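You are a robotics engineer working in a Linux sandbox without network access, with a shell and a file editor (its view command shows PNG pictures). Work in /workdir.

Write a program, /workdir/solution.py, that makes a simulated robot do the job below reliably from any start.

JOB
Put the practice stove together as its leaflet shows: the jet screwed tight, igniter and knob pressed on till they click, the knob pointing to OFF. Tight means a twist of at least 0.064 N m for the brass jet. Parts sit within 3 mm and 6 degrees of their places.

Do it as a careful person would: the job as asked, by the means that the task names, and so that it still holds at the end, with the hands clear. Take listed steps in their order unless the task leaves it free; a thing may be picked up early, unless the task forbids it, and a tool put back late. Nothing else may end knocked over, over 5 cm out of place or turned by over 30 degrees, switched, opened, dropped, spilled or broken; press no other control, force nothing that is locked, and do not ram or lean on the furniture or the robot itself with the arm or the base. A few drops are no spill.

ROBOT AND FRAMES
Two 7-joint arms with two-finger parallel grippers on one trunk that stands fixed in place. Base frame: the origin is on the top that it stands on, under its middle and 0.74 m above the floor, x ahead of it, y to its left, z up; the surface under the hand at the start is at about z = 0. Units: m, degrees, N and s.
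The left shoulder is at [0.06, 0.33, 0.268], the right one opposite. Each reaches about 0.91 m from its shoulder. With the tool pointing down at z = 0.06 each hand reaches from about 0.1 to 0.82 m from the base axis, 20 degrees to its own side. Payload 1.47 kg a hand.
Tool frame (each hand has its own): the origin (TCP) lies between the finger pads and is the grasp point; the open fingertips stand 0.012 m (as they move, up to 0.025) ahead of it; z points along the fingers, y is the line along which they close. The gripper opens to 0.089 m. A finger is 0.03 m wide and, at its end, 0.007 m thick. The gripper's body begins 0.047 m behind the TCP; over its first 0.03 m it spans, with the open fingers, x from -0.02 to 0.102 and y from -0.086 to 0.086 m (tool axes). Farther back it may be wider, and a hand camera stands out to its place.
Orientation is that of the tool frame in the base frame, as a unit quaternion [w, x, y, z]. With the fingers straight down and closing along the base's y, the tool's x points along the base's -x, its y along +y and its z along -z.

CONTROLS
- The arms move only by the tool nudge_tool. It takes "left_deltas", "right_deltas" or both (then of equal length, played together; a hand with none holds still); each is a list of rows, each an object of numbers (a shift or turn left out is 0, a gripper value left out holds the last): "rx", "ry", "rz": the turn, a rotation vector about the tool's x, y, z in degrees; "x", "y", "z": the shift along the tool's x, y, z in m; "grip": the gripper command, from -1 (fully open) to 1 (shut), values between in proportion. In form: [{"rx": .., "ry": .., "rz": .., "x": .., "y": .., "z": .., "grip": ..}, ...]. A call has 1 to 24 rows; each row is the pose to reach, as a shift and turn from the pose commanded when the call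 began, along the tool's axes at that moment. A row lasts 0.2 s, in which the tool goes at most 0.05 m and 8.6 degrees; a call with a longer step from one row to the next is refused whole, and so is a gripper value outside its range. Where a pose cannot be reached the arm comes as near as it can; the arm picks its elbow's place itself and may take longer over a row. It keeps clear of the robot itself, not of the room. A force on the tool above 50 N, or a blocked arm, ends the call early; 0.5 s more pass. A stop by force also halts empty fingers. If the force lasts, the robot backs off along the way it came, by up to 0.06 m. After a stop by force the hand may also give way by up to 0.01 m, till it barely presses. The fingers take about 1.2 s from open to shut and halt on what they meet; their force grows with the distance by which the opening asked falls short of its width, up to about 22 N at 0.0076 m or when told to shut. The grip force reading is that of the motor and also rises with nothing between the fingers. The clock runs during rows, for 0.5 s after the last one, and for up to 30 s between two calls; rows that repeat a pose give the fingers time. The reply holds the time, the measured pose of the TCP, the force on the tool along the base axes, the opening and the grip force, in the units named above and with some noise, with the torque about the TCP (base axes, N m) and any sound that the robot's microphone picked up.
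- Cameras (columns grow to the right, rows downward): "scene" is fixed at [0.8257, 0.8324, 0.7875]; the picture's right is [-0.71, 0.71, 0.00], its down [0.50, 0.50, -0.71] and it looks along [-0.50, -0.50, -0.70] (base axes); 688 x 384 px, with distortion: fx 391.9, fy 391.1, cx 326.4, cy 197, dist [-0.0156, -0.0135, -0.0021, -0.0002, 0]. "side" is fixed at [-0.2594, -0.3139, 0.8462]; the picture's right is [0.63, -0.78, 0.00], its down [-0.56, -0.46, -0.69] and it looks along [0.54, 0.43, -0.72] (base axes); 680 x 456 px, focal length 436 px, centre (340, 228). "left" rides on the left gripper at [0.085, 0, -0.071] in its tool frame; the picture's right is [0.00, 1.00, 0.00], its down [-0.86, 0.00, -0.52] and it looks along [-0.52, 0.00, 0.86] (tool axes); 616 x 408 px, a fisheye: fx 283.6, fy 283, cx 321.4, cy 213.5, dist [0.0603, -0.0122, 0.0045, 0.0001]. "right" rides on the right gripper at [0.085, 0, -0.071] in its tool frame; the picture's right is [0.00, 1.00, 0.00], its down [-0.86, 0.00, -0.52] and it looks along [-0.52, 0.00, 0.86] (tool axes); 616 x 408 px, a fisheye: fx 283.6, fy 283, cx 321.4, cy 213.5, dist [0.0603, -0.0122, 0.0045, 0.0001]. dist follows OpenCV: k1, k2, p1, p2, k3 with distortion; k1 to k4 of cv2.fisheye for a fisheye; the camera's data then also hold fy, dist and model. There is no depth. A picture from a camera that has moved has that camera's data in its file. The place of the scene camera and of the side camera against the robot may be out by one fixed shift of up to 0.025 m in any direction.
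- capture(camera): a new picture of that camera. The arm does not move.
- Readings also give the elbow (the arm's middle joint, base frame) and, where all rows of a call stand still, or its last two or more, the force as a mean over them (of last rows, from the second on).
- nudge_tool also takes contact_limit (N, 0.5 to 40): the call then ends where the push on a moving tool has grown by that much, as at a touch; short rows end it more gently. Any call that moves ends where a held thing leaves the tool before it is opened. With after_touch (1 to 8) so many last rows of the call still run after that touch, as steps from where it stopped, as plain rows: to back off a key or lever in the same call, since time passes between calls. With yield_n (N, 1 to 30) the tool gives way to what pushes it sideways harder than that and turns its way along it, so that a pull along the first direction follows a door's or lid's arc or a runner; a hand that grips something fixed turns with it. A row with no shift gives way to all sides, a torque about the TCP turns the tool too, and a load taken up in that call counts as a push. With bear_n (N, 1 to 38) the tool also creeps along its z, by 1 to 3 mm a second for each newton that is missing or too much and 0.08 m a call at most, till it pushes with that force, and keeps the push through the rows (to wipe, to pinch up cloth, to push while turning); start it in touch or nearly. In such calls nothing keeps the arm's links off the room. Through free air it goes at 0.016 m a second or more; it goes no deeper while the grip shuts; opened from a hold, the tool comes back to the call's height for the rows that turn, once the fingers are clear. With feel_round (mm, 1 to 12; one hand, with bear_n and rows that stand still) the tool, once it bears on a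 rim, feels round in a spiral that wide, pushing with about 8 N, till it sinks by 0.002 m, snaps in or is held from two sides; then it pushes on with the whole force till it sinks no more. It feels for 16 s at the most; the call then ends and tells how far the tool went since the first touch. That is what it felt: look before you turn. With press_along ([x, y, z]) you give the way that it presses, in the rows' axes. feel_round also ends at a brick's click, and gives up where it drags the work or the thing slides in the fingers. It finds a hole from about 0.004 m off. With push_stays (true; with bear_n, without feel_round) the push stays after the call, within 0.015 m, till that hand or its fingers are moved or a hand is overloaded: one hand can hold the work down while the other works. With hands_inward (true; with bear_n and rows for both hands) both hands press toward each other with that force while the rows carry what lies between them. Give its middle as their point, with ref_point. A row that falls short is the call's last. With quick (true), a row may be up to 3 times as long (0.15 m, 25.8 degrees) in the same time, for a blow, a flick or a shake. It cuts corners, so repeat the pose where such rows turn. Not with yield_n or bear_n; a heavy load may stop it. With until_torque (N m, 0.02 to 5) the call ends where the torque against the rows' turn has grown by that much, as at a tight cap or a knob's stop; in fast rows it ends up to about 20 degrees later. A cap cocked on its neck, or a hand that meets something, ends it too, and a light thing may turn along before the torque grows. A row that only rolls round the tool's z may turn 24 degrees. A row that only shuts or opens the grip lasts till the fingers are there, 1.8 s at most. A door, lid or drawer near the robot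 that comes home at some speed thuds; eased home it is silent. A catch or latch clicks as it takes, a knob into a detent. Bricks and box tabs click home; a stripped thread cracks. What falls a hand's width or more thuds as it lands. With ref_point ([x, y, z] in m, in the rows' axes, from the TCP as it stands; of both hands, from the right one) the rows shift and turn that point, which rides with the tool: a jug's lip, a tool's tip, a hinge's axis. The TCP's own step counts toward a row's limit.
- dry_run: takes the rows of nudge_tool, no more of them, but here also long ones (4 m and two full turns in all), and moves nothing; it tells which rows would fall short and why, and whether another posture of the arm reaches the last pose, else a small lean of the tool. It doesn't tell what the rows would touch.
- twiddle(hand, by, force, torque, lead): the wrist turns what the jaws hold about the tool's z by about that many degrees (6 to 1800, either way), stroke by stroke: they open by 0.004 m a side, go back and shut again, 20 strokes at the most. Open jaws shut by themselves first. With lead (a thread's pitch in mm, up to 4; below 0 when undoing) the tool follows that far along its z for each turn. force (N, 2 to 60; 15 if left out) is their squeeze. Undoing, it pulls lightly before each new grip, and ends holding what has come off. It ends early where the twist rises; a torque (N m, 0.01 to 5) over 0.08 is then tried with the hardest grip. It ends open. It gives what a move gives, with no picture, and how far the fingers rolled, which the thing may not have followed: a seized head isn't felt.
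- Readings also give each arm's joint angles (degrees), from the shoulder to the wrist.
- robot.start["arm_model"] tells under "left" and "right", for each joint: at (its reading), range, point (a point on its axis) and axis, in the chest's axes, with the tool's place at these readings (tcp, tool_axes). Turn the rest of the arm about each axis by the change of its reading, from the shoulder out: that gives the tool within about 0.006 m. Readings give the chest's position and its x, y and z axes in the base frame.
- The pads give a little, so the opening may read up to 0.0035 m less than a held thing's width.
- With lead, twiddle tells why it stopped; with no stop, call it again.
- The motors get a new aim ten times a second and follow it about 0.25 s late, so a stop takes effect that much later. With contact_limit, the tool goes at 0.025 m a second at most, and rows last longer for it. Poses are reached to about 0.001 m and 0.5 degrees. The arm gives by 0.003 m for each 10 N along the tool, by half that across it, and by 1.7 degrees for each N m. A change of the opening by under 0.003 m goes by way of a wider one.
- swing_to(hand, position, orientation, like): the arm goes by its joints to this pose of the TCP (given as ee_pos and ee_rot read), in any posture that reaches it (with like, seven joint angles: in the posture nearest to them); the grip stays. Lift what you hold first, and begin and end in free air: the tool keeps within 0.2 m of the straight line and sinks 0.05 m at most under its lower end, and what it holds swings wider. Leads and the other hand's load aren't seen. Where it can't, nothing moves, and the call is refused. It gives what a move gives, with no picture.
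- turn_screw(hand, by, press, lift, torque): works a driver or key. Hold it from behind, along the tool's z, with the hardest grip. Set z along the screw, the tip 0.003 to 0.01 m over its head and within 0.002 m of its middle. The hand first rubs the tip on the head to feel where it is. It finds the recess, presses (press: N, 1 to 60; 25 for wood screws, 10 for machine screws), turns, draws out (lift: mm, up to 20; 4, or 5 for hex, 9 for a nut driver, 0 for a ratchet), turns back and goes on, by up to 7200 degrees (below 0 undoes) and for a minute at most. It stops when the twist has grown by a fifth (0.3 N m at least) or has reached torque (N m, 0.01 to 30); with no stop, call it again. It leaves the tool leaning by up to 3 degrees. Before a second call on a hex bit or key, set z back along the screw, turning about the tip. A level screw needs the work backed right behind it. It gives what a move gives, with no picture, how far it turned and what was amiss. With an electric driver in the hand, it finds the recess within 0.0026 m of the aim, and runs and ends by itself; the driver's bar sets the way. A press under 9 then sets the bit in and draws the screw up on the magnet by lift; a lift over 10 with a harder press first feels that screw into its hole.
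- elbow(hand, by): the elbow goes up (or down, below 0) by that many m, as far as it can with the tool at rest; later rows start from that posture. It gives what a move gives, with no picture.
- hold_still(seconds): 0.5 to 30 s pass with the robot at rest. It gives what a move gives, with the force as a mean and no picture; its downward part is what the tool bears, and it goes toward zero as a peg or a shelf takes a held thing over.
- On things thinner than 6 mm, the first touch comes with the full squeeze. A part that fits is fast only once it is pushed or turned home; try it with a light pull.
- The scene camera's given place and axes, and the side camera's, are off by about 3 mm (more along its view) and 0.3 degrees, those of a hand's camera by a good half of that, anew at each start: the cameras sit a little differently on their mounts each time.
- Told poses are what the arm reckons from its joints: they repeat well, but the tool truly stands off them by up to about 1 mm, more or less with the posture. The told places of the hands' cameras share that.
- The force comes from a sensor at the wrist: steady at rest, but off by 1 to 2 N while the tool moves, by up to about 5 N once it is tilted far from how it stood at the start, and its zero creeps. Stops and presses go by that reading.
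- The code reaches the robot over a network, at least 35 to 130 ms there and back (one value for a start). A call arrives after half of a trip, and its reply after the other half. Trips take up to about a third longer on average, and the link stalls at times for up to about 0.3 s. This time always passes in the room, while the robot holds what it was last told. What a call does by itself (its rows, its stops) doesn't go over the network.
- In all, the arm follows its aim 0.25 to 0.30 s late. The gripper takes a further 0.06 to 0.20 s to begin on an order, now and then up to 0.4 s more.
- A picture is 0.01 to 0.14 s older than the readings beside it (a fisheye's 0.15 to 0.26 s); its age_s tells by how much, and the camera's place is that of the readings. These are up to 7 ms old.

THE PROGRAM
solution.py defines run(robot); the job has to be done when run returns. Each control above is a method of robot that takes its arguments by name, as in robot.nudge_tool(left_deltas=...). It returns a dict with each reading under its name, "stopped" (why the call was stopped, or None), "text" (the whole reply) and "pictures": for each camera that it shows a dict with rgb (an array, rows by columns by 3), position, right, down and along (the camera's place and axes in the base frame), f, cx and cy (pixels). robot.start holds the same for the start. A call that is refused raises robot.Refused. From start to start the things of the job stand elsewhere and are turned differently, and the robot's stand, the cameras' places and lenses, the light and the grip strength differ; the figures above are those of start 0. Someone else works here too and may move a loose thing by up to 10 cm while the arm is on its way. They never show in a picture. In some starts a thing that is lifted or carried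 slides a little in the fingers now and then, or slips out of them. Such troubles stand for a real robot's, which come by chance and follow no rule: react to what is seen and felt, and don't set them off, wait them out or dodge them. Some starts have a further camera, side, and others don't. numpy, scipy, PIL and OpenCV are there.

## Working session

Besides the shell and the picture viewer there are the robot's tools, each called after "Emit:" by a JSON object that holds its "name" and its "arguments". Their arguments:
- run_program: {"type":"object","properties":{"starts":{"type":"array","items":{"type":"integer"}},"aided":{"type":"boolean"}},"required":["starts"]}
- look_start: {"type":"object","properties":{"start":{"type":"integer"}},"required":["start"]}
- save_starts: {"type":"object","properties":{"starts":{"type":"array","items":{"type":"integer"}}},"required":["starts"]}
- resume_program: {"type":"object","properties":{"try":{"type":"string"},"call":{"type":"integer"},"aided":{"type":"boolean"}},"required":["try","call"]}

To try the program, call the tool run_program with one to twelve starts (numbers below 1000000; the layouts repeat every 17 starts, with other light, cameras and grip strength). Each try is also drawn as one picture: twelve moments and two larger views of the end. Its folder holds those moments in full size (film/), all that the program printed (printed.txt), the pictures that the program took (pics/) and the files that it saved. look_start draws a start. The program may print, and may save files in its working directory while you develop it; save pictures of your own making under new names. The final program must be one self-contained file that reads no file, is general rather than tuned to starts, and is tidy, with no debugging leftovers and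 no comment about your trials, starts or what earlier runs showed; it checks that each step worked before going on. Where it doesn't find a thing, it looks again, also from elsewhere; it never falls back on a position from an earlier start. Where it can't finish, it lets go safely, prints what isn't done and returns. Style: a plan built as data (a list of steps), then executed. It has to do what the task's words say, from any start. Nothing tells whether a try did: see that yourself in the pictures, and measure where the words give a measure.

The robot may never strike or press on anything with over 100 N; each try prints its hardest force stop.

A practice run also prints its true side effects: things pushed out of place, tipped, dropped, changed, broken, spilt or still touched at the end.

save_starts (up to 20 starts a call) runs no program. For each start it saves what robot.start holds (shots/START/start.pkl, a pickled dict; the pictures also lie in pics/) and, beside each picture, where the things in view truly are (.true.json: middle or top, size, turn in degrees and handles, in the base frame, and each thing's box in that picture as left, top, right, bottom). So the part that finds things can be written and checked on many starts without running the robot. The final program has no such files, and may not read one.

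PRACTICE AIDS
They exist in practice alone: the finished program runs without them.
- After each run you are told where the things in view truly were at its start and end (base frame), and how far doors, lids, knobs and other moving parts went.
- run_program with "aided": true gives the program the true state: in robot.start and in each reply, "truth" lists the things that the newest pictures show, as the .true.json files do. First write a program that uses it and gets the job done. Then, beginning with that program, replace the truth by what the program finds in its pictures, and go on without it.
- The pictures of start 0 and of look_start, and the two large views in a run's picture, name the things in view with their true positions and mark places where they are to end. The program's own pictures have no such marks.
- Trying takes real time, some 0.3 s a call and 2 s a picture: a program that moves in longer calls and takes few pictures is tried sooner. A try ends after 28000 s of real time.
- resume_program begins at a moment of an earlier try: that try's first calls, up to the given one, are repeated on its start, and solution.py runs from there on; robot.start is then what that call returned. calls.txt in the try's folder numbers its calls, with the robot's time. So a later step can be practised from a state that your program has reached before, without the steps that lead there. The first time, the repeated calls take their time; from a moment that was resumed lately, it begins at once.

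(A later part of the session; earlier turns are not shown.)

```bash
cd /workdir; cat src/50_things.py
```

```text
# ---------------------------------------------------------------- the things (shapes in mm)

MM = 0.001


def turned(*profile, tone=None, **how):
    return Piece(MM * lathe(*profile, count=48), tone, **how)


def rim(radius, height, tone):
    return turned((radius, height), tone=tone, solid=False)


def slab(xs, ys, zs, tone=None, **how):
    return Piece(MM * box(xs, ys, zs), tone, **how)


def prism(corners, ys, tone=None, **how):
    """A flat piece with these (x, z) corners."""
    return Piece(MM * np.array([(x, y, z) for x, z in corners for y in ys], float), tone, **how)


def placed(pose, pieces):
    return [replace(piece, points=apply(pose, piece.points)) for piece in pieces]


def border(points, margin, height, count=20):
    """Even spots round the outline that the points have from above."""
    grown = (points[:, None, :2] + circle(margin, 0, count=16)[:, :2]).reshape(-1, 2)
    hull = cv2.convexHull(grown.astype(np.float32))[:, 0]
    hull = np.vstack([hull, hull[:1]])
    ends = np.r_[0, np.cumsum(norm(np.diff(hull, axis=0), axis=1))]
    along = np.linspace(0, ends[-1], count, endpoint=False)
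    return np.c_[np.interp(along, ends, hull[:, 0]), np.interp(along, ends, hull[:, 1]), np.full(count, height)]


@dataclass
class Fixture:
    """A thing that stays where it is: the colours that spots on it show, its outlines, and the room it takes."""
    name: str
    spots: list
    pieces: list
    blocks: list

    def solids(self, pose):
        return [Solid.block(pose @ place, *(MM * np.array(extent))) for place, extent in self.blocks]


# The stove's frame lies under the burner's middle; x runs from the spindle toward the OFF mark.
STOVE_HEIGHT = 0.07
STOVE_TOP = ((-112, 112), (-196, 112))
SOCKETS = [upright(yaw=45 + 90 * number) @ upright(0.112, z=STOVE_HEIGHT, yaw=180) for number in range(4)]
STOVE = Fixture(
    "stove",
    [("pale", MM * box((-100, -35, 35, 100), (-185, -120, -30, 30, 102), (70,))),
     ("black", np.array([apply(socket, (0, 0, 0.016)) for socket in SOCKETS])),
     ("not pale", border(MM * box(*STOVE_TOP, (0,)), 0.02, 0.05, 30))],
    [*(placed(socket, [slab((-14.35, 14.35), (-8.35, 8.35), (0, 23.4), "dark", lowest=0.074)])[0] for socket in SOCKETS),
     Piece(MM * np.array([(21.5, -150, 70), (29, -146, 70), (29, -154, 70)]), "red")],
    [(upright(), (*STOVE_TOP, (0, 70))), (upright(), ((-9, 9), (-224, -196), (20, 50))),
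     *((socket, ((-14.4, 14.4), (-8.4, 8.4), (0, 23.4))) for socket in SOCKETS)])

# The leaflet's frame lies under the middle of its lower edge; it leans back along x.
LEAFLET_LEAN = frame(rotation=spin((0, 27, 0)))
LEAFLET = Fixture(
    "leaflet",
    [("pale", apply(LEAFLET_LEAN, MM * box((0,), np.linspace(-200, 200, 6), (10, 100, 200, 288)))),
     ("not table", MM * np.r_[box((8,), np.linspace(-202, 202, 8), (0,)), box((70, 130, 185), (-202, 202), (0,))]),
     ("table", MM * box((-8,), np.linspace(-200, 200, 8), (0,))),
     ("table", MM * box((0, 30, 60), (-220, 220), (0,)))],
    placed(LEAFLET_LEAN, [slab((0,), (-210, 210), (0, 297), "light")]),
    [(LEAFLET_LEAN, ((0, 6), (-210, 210), (0, 297))), (upright(), ((0, 193), (-210, 210), (0, 4))),
     (upright(), ((100, 193), (-210, 210), (0, 200)))])

# Spots near the edge of the stove's top, where a level hand can stand a part up.
LEDGES = MM * np.r_[box((-88, 88), (-172, -125, 0), (70,)), box((-45, 45), (-172,), (70,)), [(0, 88, 70)]]

# The holder's x runs along the prongs' arms.
SLOTS = [frame((-0.025, y, 0.0062), spin((0, 2, 0))) for y in (-0.075, -0.025, 0.025, 0.075)]
HOLDER = Fixture(
    "prong holder",
    [("wood", MM * np.r_[box((0, 35), (-93, -50, 0, 50, 93), (8,)), box((-24,), (-93, -50, 0, 50, 93), (32,))]),
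     ("not wood", border(MM * box((-45, 45), (-100, 100), (0,)), 0.012, 0.012))],
    [], [(upright(), ((-45, 45), (-100, 100), (0, 6))), (upright(), ((-45, -5), (-100, 100), (0, 34)))])


@dataclass
class Hold:
    """The pads hold a part where it has this width: out from its axis by reach, with the fingertips at the
    height tips and the tool turned by one of the turns.

    A hold from the side has a pitch, goes deeper by depth, and may stop the part short of its seat."""
    width: float
    tips: float
    reach: float = 0.0
    turns: tuple = (0,)
    pitch: float = 0.0
    depth: float = 0.0
    short: float = 0.0


@dataclass
class Part:
    """A loose part, in a frame at the middle of its foot.

    core holds points inside its material, bulk the drums (radius, height) and blocks that it fills, and bore the
    radius of its hole. It looks the same after a turn by symmetry degrees (0 if it is round); marks show its turn.
    The first of its holds serves to mount it, the last to fetch it out of a tight place, and its side_holds to
    take it where it has fallen over. rests are the ways it lies on a level top."""
    colour: str
    pieces: list
    core: np.ndarray
    bulk: list
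    holds: list
    side_holds: list = field(default_factory=list)
    rests: list = field(default_factory=lambda: [upright()])
    bore: float = 0.0
    symmetry: int = 0
    marks: list = field(default_factory=list)

    @property
    def corners(self):
        return np.vstack([piece.points for piece in self.pieces])

    @property
    def middle(self):
        return (self.corners.min(0) + self.corners.max(0)) / 2

    @property
    def radius(self):
        return norm(self.corners - self.middle, axis=1).max()

    @property
    def alike(self):
        return [upright(yaw=yaw) for yaw in range(0, 360, self.symmetry or 30)]

    def settled(self, pose):
        """Of the poses that look like this one, the one whose x points down the most."""
        yaw = np.degrees(np.arctan2(-pose[2, 1], -pose[2, 0])) if tilt_of(pose) > 10 else 0
        return pose @ upright(yaw=self.symmetry * round(yaw / self.symmetry) if self.symmetry else yaw)

    def yaws(self, rest, step):
        """The turns about the upright in which the resting part looks different."""
        return np.arange(0, 360 if tilt_of(rest) > 10 else self.symmetry or 1, step)

    def spots(self, rest, ground):
        """The colours that show on and round the part as it rests."""
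        corners = apply(rest, self.corners)
        height = np.ptp(corners[:, 2])
        margin = min(0.004 + 0.25 * height, 0.013)
        around = border(corners, margin, apply(rest, self.core)[:, 2].mean())
        if self.bore:
            around = np.r_[around, apply(rest, circle(self.bore - margin, height / 2, count=8))]
        return [(self.colour, apply(rest, self.core)), (ground, around),
                *((colour or ground, apply(rest, points)) for colour, points in self.marks)]

    def shell(self):
        """Points a little outside the part."""
        points = self.middle + (self.radius + 0.008) * np.random.default_rng(0).uniform(-1, 1, (6000, 3))
        gap = np.min([solid.distance(points) for solid in self.solids(upright())], axis=0)
        hole = circle(self.bore - 0.008, self.middle[2], count=8 if self.bore else 0)
        return np.r_[points[(gap > 0.004) & (gap < 0.008)][:36], hole]

    def solids(self, pose):
        return [(Solid.drum if len(each) == 2 else Solid.block)(pose, *(MM * np.array(each))) for each in self.bulk]

    def balls(self, tool):
        """Balls round the part in the frame of the tool that holds it."""
        points = np.unique(np.round(np.r_[self.corners, self.core] / 0.012) * 0.012, axis=0)
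        return np.c_[apply(inv(tool), points), np.full(len(points), 0.009)]

    def grips(self, holds, leans=(0,)):
        """Each hold with the tool's pose in the part's frame. A leaning tool holds near the pads' lower corner."""
        grips = []
        for hold, lean in itertools.product(holds, leans):
            aside = 0.0 if self.bore else np.clip(lean / 15, -1, 1) * 0.008
            tips = hold.tips + (FINGER_HALF_WIDTH - abs(aside)) * abs(np.sin(np.radians(lean)))
            back = frame((aside, 0, hold.depth - fingertip(hold.width)))
            grips += [(hold, alike @ tool_pose((hold.reach, 0, tips), turn, hold.pitch + lean) @ back)
                      for alike in self.alike for turn in hold.turns]
        return grips


def on_its_side(radius, middle):
    return frame((-middle, 0, radius), spin((0, 90, 0)))


ANY_TURN = tuple(range(0, 360, 15))
ACROSS = (90, -90)
IGNITER = Part("white", [turned((6.5, 0), (6.5, 11.4), (3.3, 27.9), tone="any"), turned((1, 27), (1, 34))],
               MM * lathe((3, 3), (3, 9), (2, 15), (0, 23), count=4), [(6.5, 34)],
               [Hold(0.013, 0.005), Hold(0.013, 0.005, turns=(0, 15))], [Hold(0.013, 0.0185, pitch=90, depth=0.0045)],
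               [upright(), on_its_side(0.0065, 0.012)])
JET = Part("brass",
           [Piece(MM * np.r_[apply(upright(yaw=30), lathe((8, 0), (8, 10.6), count=6)), lathe((3.1, 16))], "any"),
            rim(3.1, 16, "light")],
           MM * lathe((4, 4), (3, 10), count=6), [(8, 16)],
           [Hold(0.014, 0.003, turns=(90,)), Hold(0.015, 0.003, turns=(0, 15, 30, 45))],
           [Hold(0.015, 0.0185, pitch=90, depth=0.005)], [upright(), on_its_side(0.007, 0.007)], symmetry=60)
DRIP_RING = Part("not table",
                 [rim(88.5, 13.2, "any"), rim(86.3, 13.2, "dark"), rim(65.8, 3.1, "dark"), turned((86, 0), solid=False)],
                 MM * lathe((72, 5), (83, 10), count=16), [(88.5, 13.2)], [Hold(0.003, 0.006, 0.087, ACROSS)], bore=0.066)
CUP = Part("grey",
           [turned((43.7, 0), (43.7, 23.6)), rim(43.7, 23.6, "any"), rim(36.3, 23.6, "any"), rim(13.9, 35.5, "any"),
            rim(9.5, 35.5, "dark"), slab((40, 57.6), (8.3, 11.7), (0, 11.8), "any"),
            slab((40, 57.6), (-11.7, -8.3), (0, 11.8), "any")],
           MM * lathe((40, 21), (25, 12), count=12), [(43.7, 23.6), (14, 35.5), ((40, 57.6), (-12, 12), (0, 12))],
           [Hold(0.0275, 0.018, turns=ANY_TURN[::2]), Hold(0.0275, 0.018, turns=ANY_TURN)], symmetry=360,
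           marks=[("grey", MM * box((50, 53, 56), (-10, 10), (10,))),
                  (None, MM * box((53, 57), (-19, 0, 19), (10,)))])
FLAME_RING = Part("brass", [rim(45.8, 17.2, "any"), rim(30.2, 17.2, "any"), turned((35, 0), (45.8, 6), solid=False)],
                  MM * lathe((34, 13), (42, 13), count=12), [(45.8, 17.2)], [Hold(0.019, 0.009, 0.0365, ACROSS)], bore=0.03)
COVER = Part("black",
             [turned((48.2, 5.8), (48.2, 9.5), tone="any"), rim(25.2, 9.7, "any"), turned((29, 0), solid=False)],
             MM * lathe((30, 8), (44, 8), count=12), [(48.2, 9.7)], [Hold(0.028, 0.005, 0.034, ACROSS)], bore=0.025)
CROWN = Part("brass", [turned((19.8, 0), (19.8, 22), tone="any"), rim(19.8, 22, "any"), rim(12.2, 22, "any")],
             MM * lathe((16, 12), (16, 19), count=10), [(19.8, 22)], [Hold(0.04, 0.014), Hold(0.04, 0.012, turns=(0, 15))],
             [Hold(0.04, 0.021, pitch=90, depth=0.01)], [upright(), on_its_side(0.0198, 0.011)])
CAP = Part("black", [turned((21.5, 5.7), (21.5, 10.5), (10, 13), tone="dark"), turned((11, 0), solid=False)],
           MM * lathe((8, 8), (17, 8), count=10), [(21.5, 13)], [Hold(0.043, 0.004), Hold(0.043, 0.004, turns=(0, 15))])
PRONG = Part("black",
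             [prism([(-10, 0), (10, 0), (10, 73.3), (-4, 73.3), (-10, 66.6)], (-5, 5), "dark"),
              prism([(0, 50.8), (72.4, 66.9), (72.4, 73.3), (0, 73.3)], (-5, 5), "dark")],
             MM * np.r_[box((-5, 5), (0,), (5, 39, 52, 65)), box(np.linspace(16, 70, 6), (0,), (69.5,))],
             [((-10, 10), (-5, 5), (0, 73.3)), ((0, 72.4), (-5, 5), (51, 73.3))],
             [Hold(0.01, 0.045, 0.008, (0, 180))],
             [Hold(0.02, 0.0228, 0, ACROSS, -45, -0.0086), Hold(0.02, 0.0288, 0, ACROSS, -60, -0.0035, 0.004),
              Hold(0.02, 0.0288, 0, ACROSS, 60, -0.0035, 0.004), Hold(0.02, 0.033, 0, ACROSS, 90, 0.0045, 0.008)],
             [frame((-0.02, side * 0.05, 0.005), spin((side * 90, 0, 0))) for side in (1, -1)], symmetry=360)
KNOB = Part("red",
            [turned((18.9, 0), (18.9, 7.9), tone="red"),
             prism([(-17.7, 6), (17.7, 6), (17.7, 24.4), (15.5, 26.9), (-15.5, 26.9), (-17.7, 24.4)], (-5.9, 5.9), "red"),
             slab((2.7, 15.9), (-1.7, 1.7), (26.9,), "light", solid=False)],
            MM * np.r_[circle(14, 5, count=10), box((-14, -7), (-3, 3), (24,))], [(18.9, 26.9)],
            [Hold(0.013, 0.013, turns=(0, 180)), Hold(0.0378, 0.002, turns=ANY_TURN)],
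            [Hold(0.0378, 0.0185, 0, ANY_TURN, 90, 0.008)], symmetry=360,
            marks=[("lightest", MM * box((6, 10, 14), (0,), (27,)))])
```

```bash
cd /workdir; cat src/60_bench.py
```

```text
# ---------------------------------------------------------------- keeping track of the things

TABLE_MIDDLE, TABLE_HALF = (0.3, 0.05), (0.6, 0.85)
# Where each hand's camera looks straight down from: x, y toward the hand's own side, height.
FIRST_LOOKOUTS = [(0.2, 0.52, 0.42), (0.5, 0.42, 0.46), (0.46, 0.12, 0.46), (0.2, 0.1, 0.42)]
OTHER_LOOKOUTS = [(0.02, 0.6, 0.34), (0.33, 0.62, 0.34), (0.58, 0.5, 0.42), (0.35, 0.3, 0.34), (0.42, 0.0, 0.42),
                  (0.14, 0.05, 0.34)]


class Bench:
    """Where the things are, as far as the hands' cameras have shown.

    rough names the parts that were only seen from afar, doubts holds where to look for those that must be found
    anew, and seated the seat of each step that is done."""

    def __init__(self, rig, steps):
        self.rig, self.steps = rig, steps
        self.poses, self.rough, self.doubts, self.seated = {}, set(), {}, {}
        self.table_edges = self.bare_spots = self.bare_room = None

    @property
    def stove(self):
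        return self.poses[STOVE.name]

    def note(self, name, shape, pose):
        self.poses[name], self.rig.solids[name] = pose, shape.solids(pose)
        if shape is STOVE:
            for step, seat in self.seated.items():
                self.note(step.name, step.part, pose @ seat)

    def forget(self, name):
        self.rig.solids.pop(name, None)
        self.rough.discard(name)
        return self.poses.pop(name, None)

    def doubt(self, step, pose):
        """Notes that the part is to be looked for on whatever lies under this pose."""
        place = apply(pose, step.part.middle)
        over_stove = self.rig.solids[STOVE.name][0].distance(place * (1, 1, 0)) <= 0
        self.doubts[step.name] = np.r_[place[:2], min(place[2], 0.11 if over_stove else 0.03)]

    def fixtures(self):
        return [solid for thing in (STOVE, LEAFLET, HOLDER) for solid in self.rig.solids.get(thing.name, [])]

    def free(self, points, margin=0.004, without=()):
        """Which of the points lie clear of all known things."""
        return np.min([solid.distance(points) for solid in TRUNK + self.rig.obstacles(without)], axis=0) > margin

    def on_table(self, points):
        return (points[..., :2] @ self.table_edges[:, :2].T + self.table_edges[:, 2]).max(-1) < 0.02

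    def vacant(self, step, poses):
        """Those of the poses that no other part of the same kind has."""
        taken = [self.poses[other.name] for other in self.steps
                 if other is not step and other.part is step.part and other.name in self.poses]
        return [pose for pose in poses if all(norm((pose - other)[:3, 3]) > 0.015 for other in taken)]

    def seats(self, step):
        return self.vacant(step, [self.stove @ seat for seat in step.seats])

    def slots(self, step):
        return self.vacant(step, [self.poses[HOLDER.name] @ slot for slot in SLOTS])

    def ledges(self, step):
        spots = apply(self.stove, LEDGES)
        things = [solid for other in self.seated for solid in self.rig.solids[other.name]]
        return [spot for spot in spots if all(solid.distance(spot) > step.part.radius + 0.01 for solid in things)]

    def clear_spots(self, step, near):
        """Free places on the table that one of the hands reaches with ease, the nearest first."""
        radius = step.part.radius
        spots = self.bare_spots[(self.bare_room > radius + 0.02)
                                & self.free(self.bare_spots + 0.02 * UP, radius + 0.06, [step.name])]
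        reach = np.min([norm(spots[:, :2] - arm.chain.shoulder[:2], axis=1) for arm in self.rig.arms], axis=0)
        spots = spots[(reach > 0.24) & (reach < 0.5) & (spots[:, 0] > 0.1)]
        chosen = []
        for spot in spots[np.argsort(norm(spots - near, axis=1))]:
            if len(chosen) < 6 and all(norm(spot - other) > 0.07 for other in chosen):
                chosen.append(spot)
        return chosen

    # Taking pictures

    def look_over(self, lookouts):
        views = []
        for arm in self.rig.arms:
            arm.set_opening(FULL_OPENING)
            for x, y, height in lookouts:
                if arm.go_to_any([camera_aimed(np.array([x, y * arm.side, 0]), height, yaw, 31)
                                  for yaw in range(0, 360, 30)]) is not None:
                    views.append(arm.look())
        return views

    def look_round(self, target, distance, count, arm=None):
        """Views of a point from several sides, by this arm or the nearer one, and by the other if need be."""
        views, arm = [], arm or min(self.rig.arms, key=lambda arm: norm((arm.chain.shoulder - target)[:2]))
        for arm in (arm, arm.other):
            first = yaw_of(arm.pose) + 180
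            arm.set_opening(FULL_OPENING)
            for side in (0, 120, -120)[:count]:
                for slack, farther in ((15, 0), (45, 0.06), (90, 0.14)):
                    if arm.go_to_any([camera_aimed(target, distance + farther, first + side + turn, pitch)
                                      for turn in (0, -slack, slack) for pitch in (0, farther * 200)]) is not None:
                        views.append(arm.look())
                        break
            if len(views) >= min(count, 2):
                return views
        raise Trouble("neither hand gets a view of the place")

    # The first look at everything

    def survey(self):
        """Finds the fixtures, sets both hands' cameras by the stove, and finds the parts."""
        self.rig.solids["unknown"] = [Solid.block(upright(), (0.25, 1), (-1, 1), (0, 0.27))]
        self.rig.call("nudge_tool", **{f"{arm.name}_deltas": arm.rows_to(moved(arm.pose, 0.05 * UP), 0.02)
                                       for arm in self.rig.arms})
        views = self.look_over(FIRST_LOOKOUTS)
        for fixture in (STOVE, LEAFLET, HOLDER):
            if not self.find_fixture(fixture, views):
                views += self.look_over(OTHER_LOOKOUTS)
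                if not self.find_fixture(fixture, views):
                    raise Hopeless(f"the {fixture.name} is not to be seen")
        self.forget("unknown")
        for step, slot in zip((step for step in self.steps if step.part is PRONG), SLOTS):
            self.note(step.name, PRONG, self.poses[HOLDER.name] @ slot)
        for arm in reversed(self.rig.arms):
            self.calibrate(arm)
        self.find_fixture(LEAFLET, views)
        table = Overhead(views, [view.depth(self.rig.obstacles()) for view in views], TABLE_MIDDLE, TABLE_HALF, 0.003)
        room = table.cell * ndimage.distance_transform_edt(table.layer("table", 0) > 0.5)
        self.table_edges = ConvexHull(table.grid[room > 0.02][:, :2]).equations
        self.bare_spots, self.bare_room = table.grid[::10, ::10].reshape(-1, 3), room[::10, ::10].ravel()
        on_table = self.on_table(table.grid)
        for step in sorted(self.steps, key=lambda step: -step.part.radius):
            if step.name not in self.poses:
                score, pose = table.best(step.part.spots(upright(), "table")[:2], (0,),
                                         on_table & self.free(table.grid + 0.01 * UP))
                if score > 0.45:
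                    self.note(step.name, step.part, pose)
                    if step.part.marks:
                        self.doubt(step, pose)
        self.rough = set(self.poses)

    def find_fixture(self, fixture, views):
        before = self.forget(fixture.name)
        depths = [view.depth(self.fixtures()) for view in views]
        score, pose = Overhead(views, depths, TABLE_MIDDLE, TABLE_HALF, 0.006).best(fixture.spots, range(0, 360, 3))
        seen = score > 0.45
        if fixture.pieces:
            found = fit(views, depths, fixture.pieces, pose, (0.005, 0.005, 0, 0, 0, 2))
            pose, seen = found.pose, score > 0.15 and found.support > 0.25
        if seen or before is not None:
            self.note(fixture.name, fixture, pose if seen else before)
        return seen

    def calibrate(self, arm):
        """Measures how the camera sits on the hand, from views of the stove with the hand turned."""
        burner = apply(self.stove, (0, 0, STOVE_HEIGHT))
        views = self.look_round(burner, 0.24, 3, arm) + self.look_round(burner, 0.17, 1, arm)
        views = [view for view in views if view.arm is arm]
        change, support, _ = solve_outlines(
            views, [view.depth() for view in views], STOVE.pieces,
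            lambda change: [inv(view.told @ nudged(change[6:])) @ self.stove @ nudged(change) for view in views],
            (0.004, 0.004, 0, 0.1, 0.1, 2, 0.002, 0.002, 0.002, 0.2, 0.2, 0.2), 10)
        if support < 0.6:
            raise Trouble(f"the {arm.name} camera does not show the stove where it should be")
        arm.mount_error, arm.calibrated = nudged(change[6:]), True
        self.note(STOVE.name, STOVE, self.stove @ upright(*change[:2], yaw=change[5]))

    # Measuring things whose place is about known

    def silhouettes(self, view, steps):
        """The pixels that these parts cover."""
        return view.fill([apply(self.poses[step.name], piece.points) for step in steps if step.name in self.poses
                          for piece in step.part.pieces], np.eye(4), 2)

    def sight_stove(self, views, held=False):
        prongs = [step for step in self.seated if step.part is PRONG]
        depths = [view.depth(masked=self.silhouettes(view, prongs) | held) for view in views]
        found = fit(views, depths, STOVE.pieces, self.stove, (0.0007, 0.0007, 0, 0, 0, 0.2), 5)
        if found.support > 0.8 and found.count > 60:
            self.note(STOVE.name, STOVE, found.pose)

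    def lay_on(self, step, views, depths, pose, spread):
        """Lays the part's outlines on the views; shifts and turns count along the base's axes."""
        part, pieces = step.part, step.part.pieces
        if part is PRONG and tilt_of(pose) < 20:
            pieces = [replace(piece, lowest=0.03) for piece in pieces]
        if part is CAP and norm((pose - self.stove @ step.seats[0])[:3, 3]) < 0.005:
            pieces = [rim(21.5, 10.6, "light")]
        about = upright(*apply(pose, part.core.mean(0)))
        return max((fit(views, depths, pieces, pose @ upright(yaw=turn), spread, about=about)
                    for turn in ((0, 20, 40) if part is JET else (0,))), key=lambda found: found.support)

    def tinted(self, step, views, depths, pose):
        """The share of the part, as far as it is in view, that shows its colour."""
        tints = np.concatenate([view.tints(step.part.colour, apply(pose, step.part.core), depth)
                                for view, depth in zip(views, depths)])
        return tints.mean() if len(tints) > 3 else 0.5

    def sight(self, step, view):
        """Notes the exact place of a part that was seen from afar; False if it isn't about there."""
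        part, pose = step.part, self.poses[step.name]
        rest = inv(upright(*pose[:3, 3], yaw_of(pose))) @ pose
        overhead = Overhead([view], [view.depth(self.fixtures())], pose[:2, 3], np.full(2, part.radius + 0.05), 0.001)
        turns = np.arange(-9, 10, 3) if part is PRONG else part.yaws(rest, 6)
        score, place = overhead.best(part.spots(rest, "not black" if part is PRONG else "table"), yaw_of(pose) + turns,
                                     norm(overhead.grid[..., :2] - pose[:2, 3], axis=-1) < 0.018, pose[2, 3])
        if score > 0.45:
            self.note(step.name, part, place @ rest)
        self.rough.discard(step.name)
        return self.refine(step, view)

    def refine(self, step, view):
        """Corrects the part's place by a close view; False if the view shows that it isn't there."""
        pose, depths = self.poses[step.name], [view.depth(self.fixtures())]
        spread = (0.002, 0.002, 0, 0, 0, 4 if step.part.symmetry or tilt_of(pose) > 10 else 0)
        found = self.lay_on(step, [view], depths, pose, spread)
        if found.support > 0.5 and found.count > 20:
            self.note(step.name, step.part, found.pose)
        return self.tinted(step, [view], depths, self.poses[step.name]) >= 0.5

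    def sits_right(self, step, seat, arm, sides, level):
        """Whether views from several sides show the part in its seat, leaning by no more than level."""
        part = step.part
        views = self.look_round(apply(self.stove @ seat, part.core.mean(0)), 0.17, sides, arm)
        self.sight_stove(views)
        depths = [view.depth(self.fixtures()) for view in views]
        found = self.lay_on(step, views, depths, self.stove @ seat, (0.002, 0.002, 0.002, 3, 3, 3 if part.symmetry else 0))
        off = inv(self.stove @ seat) @ found.pose
        return (found.support > 0.35 and self.tinted(step, views, depths, found.pose) > 0.3
                and norm(apply(off, part.middle) - part.middle) < 0.003 and tilt_of(off) < level
                and (not part.symmetry or abs(yaw_of(off)) < 5))

    # Finding a part that may lie anywhere and any way up

    def colour_depths(self, step, views):
        """The views' depths, without the other parts that have this one's colour."""
        others = [other for other in self.steps if other is not step and other.part.colour == step.part.colour]
        return [view.depth(self.fixtures(), self.silhouettes(view, others)) for view in views]

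    def guesses(self, step, views, middle, half, cell):
        """Likely poses of the part, as (score, pose, whether it rests flat); only a near search tries all ways up."""
        part, found = step.part, []
        overhead = Overhead(views, self.colour_depths(step, views), middle, half, cell)
        on_table = self.on_table(overhead.grid)
        on_stove = self.rig.solids[STOVE.name][0].distance(overhead.grid + 0.01 * UP) < 0
        for height, ground, allowed in ((0, "table", on_table), (STOVE_HEIGHT, "pale", on_stove)):
            allowed = allowed & self.free(overhead.grid + (height + 0.01) * UP)
            for rest in part.rests if allowed.any() else ():
                score, place = overhead.best(part.spots(rest, ground), part.yaws(rest, 2000 * cell + 3), allowed, height)
                found.append((score, place @ rest, True))
        if max(half) < 0.3:
            top = 2 * part.radius + (0.13 if on_stove.any() else 0.04)
            for score, pose in overhead.tumble(part.colour, part.core, part.shell(), on_table, top)[:60]:
                if all(flat or norm(apply(pose, part.middle) - apply(other, part.middle)) > 0.008
                       or norm((pose - other)[:3, 2]) > 0.4 for _, other, flat in found):
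                    found.append((score, pose, False))
        return sorted((guess for guess in found if guess[0] > 0.2), key=lambda guess: -guess[0])

    def recognise(self, step, views, place):
        """Notes the part's whole pose if close views show it near this place."""
        part = step.part
        depths = [view.depth(self.fixtures()) for view in views]
        guesses = self.guesses(step, views, place[:2], np.full(2, part.radius + 0.045), min(0.001 + part.radius / 50, 0.003))
        guesses = guesses[:8] + [(1, seat, False) for seat in self.seats(step) if norm((seat[:3, 3] - place)) < 0.07]
        found = []
        for _, pose, flat in guesses:
            for spread, bonus in [((0.003, 0.003, 0.003, 6, 6, 6), 0), ((0.003, 0.003, 0, 0, 0, 6), 0.06)][:1 + flat]:
                each = self.lay_on(step, views, depths, pose, spread)
                merit = each.support * self.tinted(step, views, depths, each.pose) * min(1, each.count / 40)
                found.append((merit + bonus, each.pose))
        merit, pose = max(found, key=lambda each: each[0], default=(0, None))
        if merit > 0.45 and norm((apply(pose, part.middle) - place)[:2]) < 0.07:
            self.note(step.name, part, part.settled(pose))
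        return step.name in self.poses

    def close_in(self, step, place):
        """Looks for the part from close by, and follows what those views show."""
        for _ in range(3):
            views = self.look_round(place, 0.18 + step.part.radius / 2, 3)
            self.forget(step.name)
            if self.recognise(step, views, place):
                return True
            guesses = self.guesses(step, views, place[:2], (0.22, 0.22), 0.003)
            if not guesses or guesses[0][0] < 0.4:
                return False
            place = apply(guesses[0][1], step.part.middle)
        return False

    def search(self, step, near):
        """Looks for a part round the place where it was last, then over the whole table."""
        if near is not None and self.close_in(step, near):
            return
        for lookouts in (OTHER_LOOKOUTS, FIRST_LOOKOUTS):
            views = self.look_over(lookouts)
            guesses = self.guesses(step, views, TABLE_MIDDLE, TABLE_HALF, 0.003)[:1]
            for fixture in (STOVE, HOLDER):
                guesses += self.guesses(step, views, self.poses[fixture.name][:2, 3], (0.22, 0.22), 0.003)[:1]
            for _, pose, _ in sorted(guesses, key=lambda guess: -guess[0]):
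                if self.close_in(step, apply(pose, step.part.middle)):
                    return
        raise Hopeless(f"the {step.name} is not to be seen")

    def locate(self, step):
        if step.name in self.doubts or step.name not in self.poses:
            self.search(step, self.doubts.get(step.name))
            self.doubts.pop(step.name, None)
```

```bash
cd /workdir; cat src/70_work.py src/90_plan.py
```

```text
# ---------------------------------------------------------------- choosing how to move a part

HOVER = 0.06
SPARE_OPENING = 0.014


@dataclass
class Errand:
    """An arm hovers in a posture, takes a part from source, and brings it by the posture end to goal.

    planned is the tool's pose in the part's frame, grip the same as it turns out."""
    arm: Arm
    hold: Hold
    planned: np.ndarray
    source: np.ndarray
    posture: np.ndarray
    end: np.ndarray
    goal: np.ndarray
    to_seat: bool
    grip: np.ndarray = None


class Planner:
    """Finds errands for one step's part, and avoids those that have failed."""

    def __init__(self, bench, step):
        self.rig, self.bench, self.step, self.part = bench.rig, bench, step, step.part
        self.failed = []

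    def drawback(self, arm, posture, pose, to_seat):
        """A posture counts as worse if it is far off, has been tried in vain, or hides the part from the camera."""
        tried = [each.posture for each in self.failed if each.arm is arm and each.to_seat == to_seat
                 and each.posture[5] * posture[5] > 0 and apart(each.source, pose) < 0.03]
        if len(tried) > 1:
            return np.inf
        sight = np.linspace((arm.chain.pose(posture) @ CAMERA_MOUNT)[:3, 3], pose[:3, 3] + 0.005 * UP, 30)
        blocked = pose[2, 3] < STOVE_HEIGHT / 2 and self.rig.solids[STOVE.name][0].distance(sight).min() < 0.01
        return (np.abs(posture - arm.posture).max() / 300 + 0.7 * blocked
                + 1.5 * any(np.abs(posture - earlier).max() < 40 for earlier in tried))

    def errands(self, pose, grips, goals_for, to_seat):
        """Ways to take the part at this pose with one of the grips and bring it to one of that grip's goals.

        The handiest come first."""
        balls, found = hand_balls(grips[0][0].width + SPARE_OPENING), []
        burner = [step.name for step, seat in self.bench.seated.items() if norm(seat[:2, 3]) < 0.001]
        obstacles = self.rig.obstacles([self.step.name, *burner])
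        for arm in self.rig.arms:
            picks = [(cost + self.drawback(arm, posture, pose, to_seat), number, posture) for cost, number, posture
                     in arm.options([pose @ grip for _, grip in grips], balls, obstacles, HOVER)]
            weighed = set()
            for cost, number, posture in sorted(picks, key=lambda pick: pick[0]):
                if (number, posture[5] > 0) in weighed or len(weighed) > 7 or np.isinf(cost):
                    continue
                weighed.add((number, posture[5] > 0))
                hold, grip = grips[number]
                goals = goals_for(grip)
                ends = arm.options([goal @ grip for goal in goals], balls, obstacles, self.step.entry + 0.035, posture[5])
                found += [(cost + more + np.abs(end - posture).max() / 300,
                           Errand(arm, hold, grip, pose, posture, end, goals[goal], to_seat)) for more, goal, end in ends]
        return [errand for _, errand in sorted(found, key=lambda each: each[0])]

    def first_passable(self, errands, leads_on=lambda goal: True):
        """The first of the errands for which the hand finds its way with the part."""
        blocked = []
        for errand in errands:
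            if len(blocked) < 4 and not any(errand.posture is posture for posture in blocked) and leads_on(errand.goal):
                balls = np.vstack([hand_balls(errand.hold.width), self.part.balls(errand.planned)])
                if errand.arm.route(errand.posture, errand.end, balls, self.rig.obstacles([self.step.name]),
                                    errand.arm.other.rest):
                    return errand
                blocked.append(errand.posture)
        return None

    def seats(self, grip):
        """The poses that the part may have on the stove; a ring is held clear of the igniter and the sockets."""
        turns = self.part.alike
        if self.part.bore:
            turns = [upright(yaw=bearing - np.degrees(np.arctan2(grip[1, 3], grip[0, 3]))) for bearing in (90, 180, 270)]
        return [seat @ turn for seat in self.bench.seats(self.step) for turn in turns]

    def onward(self, pose):
        """Errands that bring the part to its seat or, if it has fallen over, stand it up on the stove's edge."""
        part = self.part
        errands = self.errands(pose, part.grips(part.holds[:1]), self.seats, True)
        if errands or not part.side_holds or tilt_of(pose) < 20:
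            return errands
        if part is PRONG:
            return self.errands(pose, part.grips(part.side_holds), self.seats, True)
        ledges = [upright(*spot, yaw) for spot in self.bench.ledges(self.step) for yaw in range(0, 360, 30)]
        return self.errands(pose, part.grips(part.side_holds), lambda _: ledges, False)

    def plan(self):
        """An errand onward or, where no grip serves both ends, to a better place."""
        part, pose = self.part, self.bench.poses[self.step.name]
        errand = self.first_passable(self.onward(pose))
        if errand:
            return errand
        rest = max(part.rests, key=lambda rest: rest[2, :3] @ pose[2, :3])
        goals = [upright(*spot, yaw) @ rest for spot in self.bench.clear_spots(self.step, pose[:3, 3])
                 for yaw in range(0, 360, 60)]
        choices = [part.grips([hold], leans) for leans in ((0,), (-8, 8, -15, 15), (-22, 22, -30, 30), (38, 45))
                   for hold in part.holds]
        if part is PRONG and tilt_of(pose) < 45:
            goals = self.bench.slots(self.step)
        elif tilt_of(rest) > 45:
            choices = [part.grips(part.side_holds, leans) for leans in ((0,), (-8, 8), (-15, 15))]
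        serves = {}

        def leads_on(goal):
            if id(goal) not in serves:
                serves[id(goal)] = bool(self.onward(goal))
            return serves[id(goal)]

        for grips in choices if goals else ():
            errand = self.first_passable(self.errands(pose, grips, lambda _: goals, False), leads_on)
            if errand:
                return errand
        self.failed = []
        raise Missing("neither hand can get at it as it seems to lie")


# ---------------------------------------------------------------- moving a part

ROUNDS = 24
JET_LEAD = 1.25
JET_TORQUE = 0.12
JET_START = 0.0035


class Fitter:
    """Carries out one step, again and again until the part sits right."""

    def __init__(self, bench, step):
        self.rig, self.bench, self.step, self.part = bench.rig, bench, step, step.part
        self.planner, self.errand, self.mounts = Planner(bench, step), None, 0

    def hover(self):
        errand = self.errand = self.planner.plan()
        errand.arm.other.park()
        errand.arm.set_opening(errand.hold.width + SPARE_OPENING)
        if not errand.arm.travel(errand.posture):
            raise Trouble("the hand finds no way to it")
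        return errand

    def pick(self):
        """Takes the part and lifts it."""
        bench, step = self.bench, self.step
        if step.name in bench.rough and not bench.sight(step, self.hover().arm.look()):
            raise Missing("it is not where it was")
        errand = self.hover()
        arm, width = errand.arm, errand.hold.width
        arm.move(drawn_back(errand.source @ errand.planned, HOVER))
        arm.approach(errand.source @ errand.planned)
        if not bench.refine(step, arm.look()):
            raise Missing("it is not where it was")
        errand.source = bench.poses[step.name]
        aim = errand.source @ errand.planned
        short = (aim - arm.pose)[:3, 3] @ aim[:3, 2]
        if short > 0.004:
            raise Trouble("the fingers did not get down to it")
        arm.move(moved(aim, -max(short, 0) * aim[:3, 2]))
        arm.nudge([{"grip": 1}])
        if not max(width - 0.004, 0.001) < arm.opening < width + 0.004:
            raise Missing("the fingers did not close on it")
        off = inv(aim) @ arm.pose
        off[1, 3] *= bool(self.part.bore)
        errand.grip = errand.planned @ off
        bench.forget(step.name)
        arm.take(self.part.balls(errand.grip))
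        arm.move(moved(arm.pose, HOVER * UP), 0.01)
        self.measure_grip(arm.look())

    def measure_grip(self, view):
        """Finds how the part now sits between the pads; it may have slid down and turned."""
        errand, depths = self.errand, [view.depth()]
        pads = view.tool @ frame((0, 0, fingertip(errand.hold.width) - 0.005))
        in_pads, loose = inv(pads) @ view.tool @ inv(errand.grip), 1 if self.part.bore else 0.3
        spread, found = (0.0012, 0.0005, 0.002, 2 * loose, 2.5, 3 if self.part is CUP else loose), []
        for slide, turn in itertools.product((0, 0.005, 0.01, 0.015, 0.02), (0, -8, 8)):
            pose = moved(pads @ frame(rotation=spin((0, turn, 0))) @ in_pads, -slide * UP)
            each = fit([view], depths, self.part.pieces, pose, spread, 6, pads)
            found.append((each.support + 0.06 * (not slide and not turn) - slide, each))
        best = max(found, key=lambda each: each[0])[1]
        if best.support > 0.4:
            errand.grip = inv(best.pose) @ view.tool
            errand.arm.load = self.part.balls(errand.grip)

    def bring(self):
        """Carries the part over its goal and lines it up there."""
        errand, arm = self.errand, self.errand.arm

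        def over(rise):
            return moved(errand.goal @ errand.grip, (self.step.entry + rise) * UP)

        if not arm.travel(errand.end) and arm.go_to_any([over(0.035)]) is None:
            raise Trouble("the hand finds no way with it")
        view = arm.look()
        self.measure_grip(view)
        if errand.to_seat:
            in_stove = inv(self.bench.stove) @ errand.goal
            self.bench.sight_stove([view], view.fill([self.part.corners], view.tool @ inv(errand.grip), 3))
            errand.goal = self.bench.stove @ in_stove
        if norm(unspin(arm.pose[:3, :3].T @ over(0)[:3, :3])) > 5:
            arm.go_to_any([over(0.035)])
        arm.settle(over(0.008))

    def insert(self):
        """Lowers the part into its seat, feeling round for it where it lands on a rim."""
        step, arm, seated = self.step, self.errand.arm, self.errand.goal @ self.errand.grip
        entered = seated[2, 3] + step.entered + self.errand.hold.short
        arm.move(moved(seated, step.lowest * UP), 0.0025, contact_limit=3)
        if arm.pose[2, 3] > entered:
            arm.nudge([{}] * 2, bear_n=step.force, feel_round=5, press_along=(-arm.pose[2, :3]).tolist())
        if arm.pose[2, 3] > entered or apart(arm.pose, seated) > 0.006:
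            return False
        if not step.fasten and apart(arm.pose, seated) > 0.0007:
            arm.move(frame((*seated[:2, 3], arm.pose[2, 3] + 0.0005), seated[:3, :3]), 0.001, contact_limit=2)
        return True

    def work_in(self):
        arm = self.errand.arm
        for _ in range(3):
            self.bring()
            if self.insert():
                return
            arm.move(moved(arm.pose, (self.step.entry + 0.02) * UP), 0.005)
        raise Trouble("it does not go in")

    def let_go(self, pose):
        """Leaves the part at this pose, which is yet to be checked."""
        arm = self.errand.arm
        opening = arm.opening + (0.006 if self.part.bore else 0.01)
        self.bench.note(self.step.name, self.part, pose)
        self.bench.doubt(self.step, pose)
        arm.take(None)
        arm.set_opening(opening)
        arm.withdraw(HOVER)
        self.errand = None

    def set_down(self):
        errand = self.errand
        if self.part is PRONG and tilt_of(errand.goal) < 5:
            self.work_in()
        else:
            self.bring()
            errand.arm.move(moved(errand.goal @ errand.grip, -0.003 * UP), 0.0025, contact_limit=3)
        self.let_go(errand.goal)

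    def mount(self):
        bench, step, errand = self.bench, self.step, self.errand
        seat, self.rig.heard = inv(bench.stove) @ errand.goal, ""
        self.work_in()
        bench.doubt(step, errand.goal)
        if step.fasten:
            step.fasten(errand)
        self.let_go(errand.goal)
        self.mounts += 1
        if step.level and not any(bench.sits_right(step, seat, errand.arm, sides, step.level if self.mounts < 3 else 5.5)
                                  for sides in (2, 3)):
            raise (Hopeless if step.fasten else Trouble)(f"the {step.name} does not sit right")
        bench.doubts.pop(step.name)
        bench.seated[step] = seat

    def free_hand(self):
        """After a mishap, puts back what the hand holds, or else lowers it where it is, and draws the hand away."""
        errand, arm = self.errand, self.errand.arm
        if arm.held_width is None:
            self.errand = None
            arm.set_opening(max(arm.opening, errand.hold.width + SPARE_OPENING))
            arm.withdraw(np.clip(0.2 - arm.pose[2, 3], 0, HOVER))
        elif errand.goal is not errand.source:
            errand.goal, errand.end, errand.to_seat = errand.source, errand.posture, False
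            arm.move(moved(arm.pose, np.clip(0.17 - arm.pose[2, 3], 0, HOVER) * UP), 0.01)
            self.set_down()
        else:
            for _ in range(6):
                if arm.move(moved(arm.pose, -0.06 * UP), 0.005, contact_limit=3):
                    break
            self.let_go(arm.pose @ inv(errand.grip))

    def attempt(self):
        self.bench.locate(self.step)
        self.pick()
        if self.errand.to_seat:
            self.mount()
        else:
            self.set_down()

    def learn_from(self, trouble):
        print(f"{self.step.name}: {trouble}")
        if isinstance(trouble, Dropped):
            self.errand.arm.take(None)
            self.bench.doubt(self.step, trouble.tool @ inv(self.errand.grip))
        elif isinstance(trouble, Missing):
            self.bench.doubt(self.step, self.bench.poses[self.step.name])
        elif self.errand:
            self.planner.failed.append(replace(self.errand))

    def perform(self):
        for tries_left in range(ROUNDS, -3, -1):
            try:
                if self.errand:
                    self.free_hand()
                elif tries_left > 0:
                    self.attempt()
            except Trouble as trouble:
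                self.learn_from(trouble)
            if self.step in self.bench.seated:
                return
        raise Hopeless(f"the {self.step.name} could not be put in place")


def press_till_click(errand):
    arm = errand.arm
    for force in (10, 14, 18):
        if "snap" not in arm.rig.heard:
            arm.nudge([{}] * 5, bear_n=force)
    if "snap" not in arm.rig.heard:
        raise Trouble("it does not click")


def screw_tight(errand):
    """Takes a new grip that is square on the thread, then turns until the twist rises with the jet right down."""
    arm, seated = errand.arm, errand.goal @ errand.planned
    arm.take(None)
    arm.set_opening(errand.hold.width + 0.008)
    arm.move(moved(seated, JET_START * UP))
    for _ in range(4):
        reply = arm.rig.call("twiddle", hand=arm.name, by=720, lead=JET_LEAD, torque=JET_TORQUE)
        if "torque asked for" in (reply["stopped"] or ""):
            if arm.pose[2, 3] < seated[2, 3] + 0.002:
                return
            arm.rig.call("twiddle", hand=arm.name, by=-270, lead=-JET_LEAD)
    raise Trouble("it does not come tight")


# ---------------------------------------------------------------- the plan

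@dataclass(eq=False)
class Step:
    """A part and the seats that it may take, in the stove's frame.

    It comes straight down from the height entry over the seat, no farther than lowest, and counts as gone in
    below entered. force is the push while it feels for its seat. It is then looked at, and may lean by level; with
    no level, it is the fastening that proves its fit."""
    name: str
    part: Part
    seats: list
    entry: float
    entered: float = 0.003
    lowest: float = -0.004
    force: float = 5.0
    level: float = 4.5
    fasten: object = None


def on_stove(height, x=0.0, y=0.0):
    return [upright(x, y, STOVE_HEIGHT + height)]


PLAN = [
    Step("igniter", IGNITER, on_stove(0, x=0.053), entry=0.012, entered=0.004, force=8, level=None,
         fasten=press_till_click),
    Step("jet", JET, on_stove(0), entry=0.009, entered=0.006, level=None, fasten=screw_tight),
    Step("drip ring", DRIP_RING, on_stove(0), entry=0.034, entered=0.007, level=1.2),
    Step("burner cup", CUP, on_stove(0), entry=0.034),
    Step("flame ring", FLAME_RING, on_stove(0.018), entry=0.018),
    Step("flame ring cover", COVER, on_stove(0.030), entry=0.008, lowest=0.0015),
    Step("crown", CROWN, on_stove(0.029), entry=0.012, lowest=-0.001),
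    Step("crown cap", CAP, on_stove(0.045), entry=0.008),
    *(Step(f"pan prong {number}", PRONG, SOCKETS, entry=0.026) for number in (1, 2, 3, 4)),
    Step("knob", KNOB, on_stove(0.002, y=-0.15), entry=0.013, entered=0.005, force=8, fasten=press_till_click),
]


def run(robot):
    rig = Rig(robot)
    bench = Bench(rig, PLAN)
    try:
        bench.survey()
        for step in PLAN:
            Fitter(bench, step).perform()
    except (Trouble, Hopeless) as trouble:
        print(f"Giving up: {trouble}")
    for arm in rig.arms:
        try:
            arm.park()
        except Trouble as trouble:
            print(trouble)
    left = [step.name for step in PLAN if step not in bench.seated]
    print(f"Not done: {', '.join(left)}" if left else "The stove is put together.")
```

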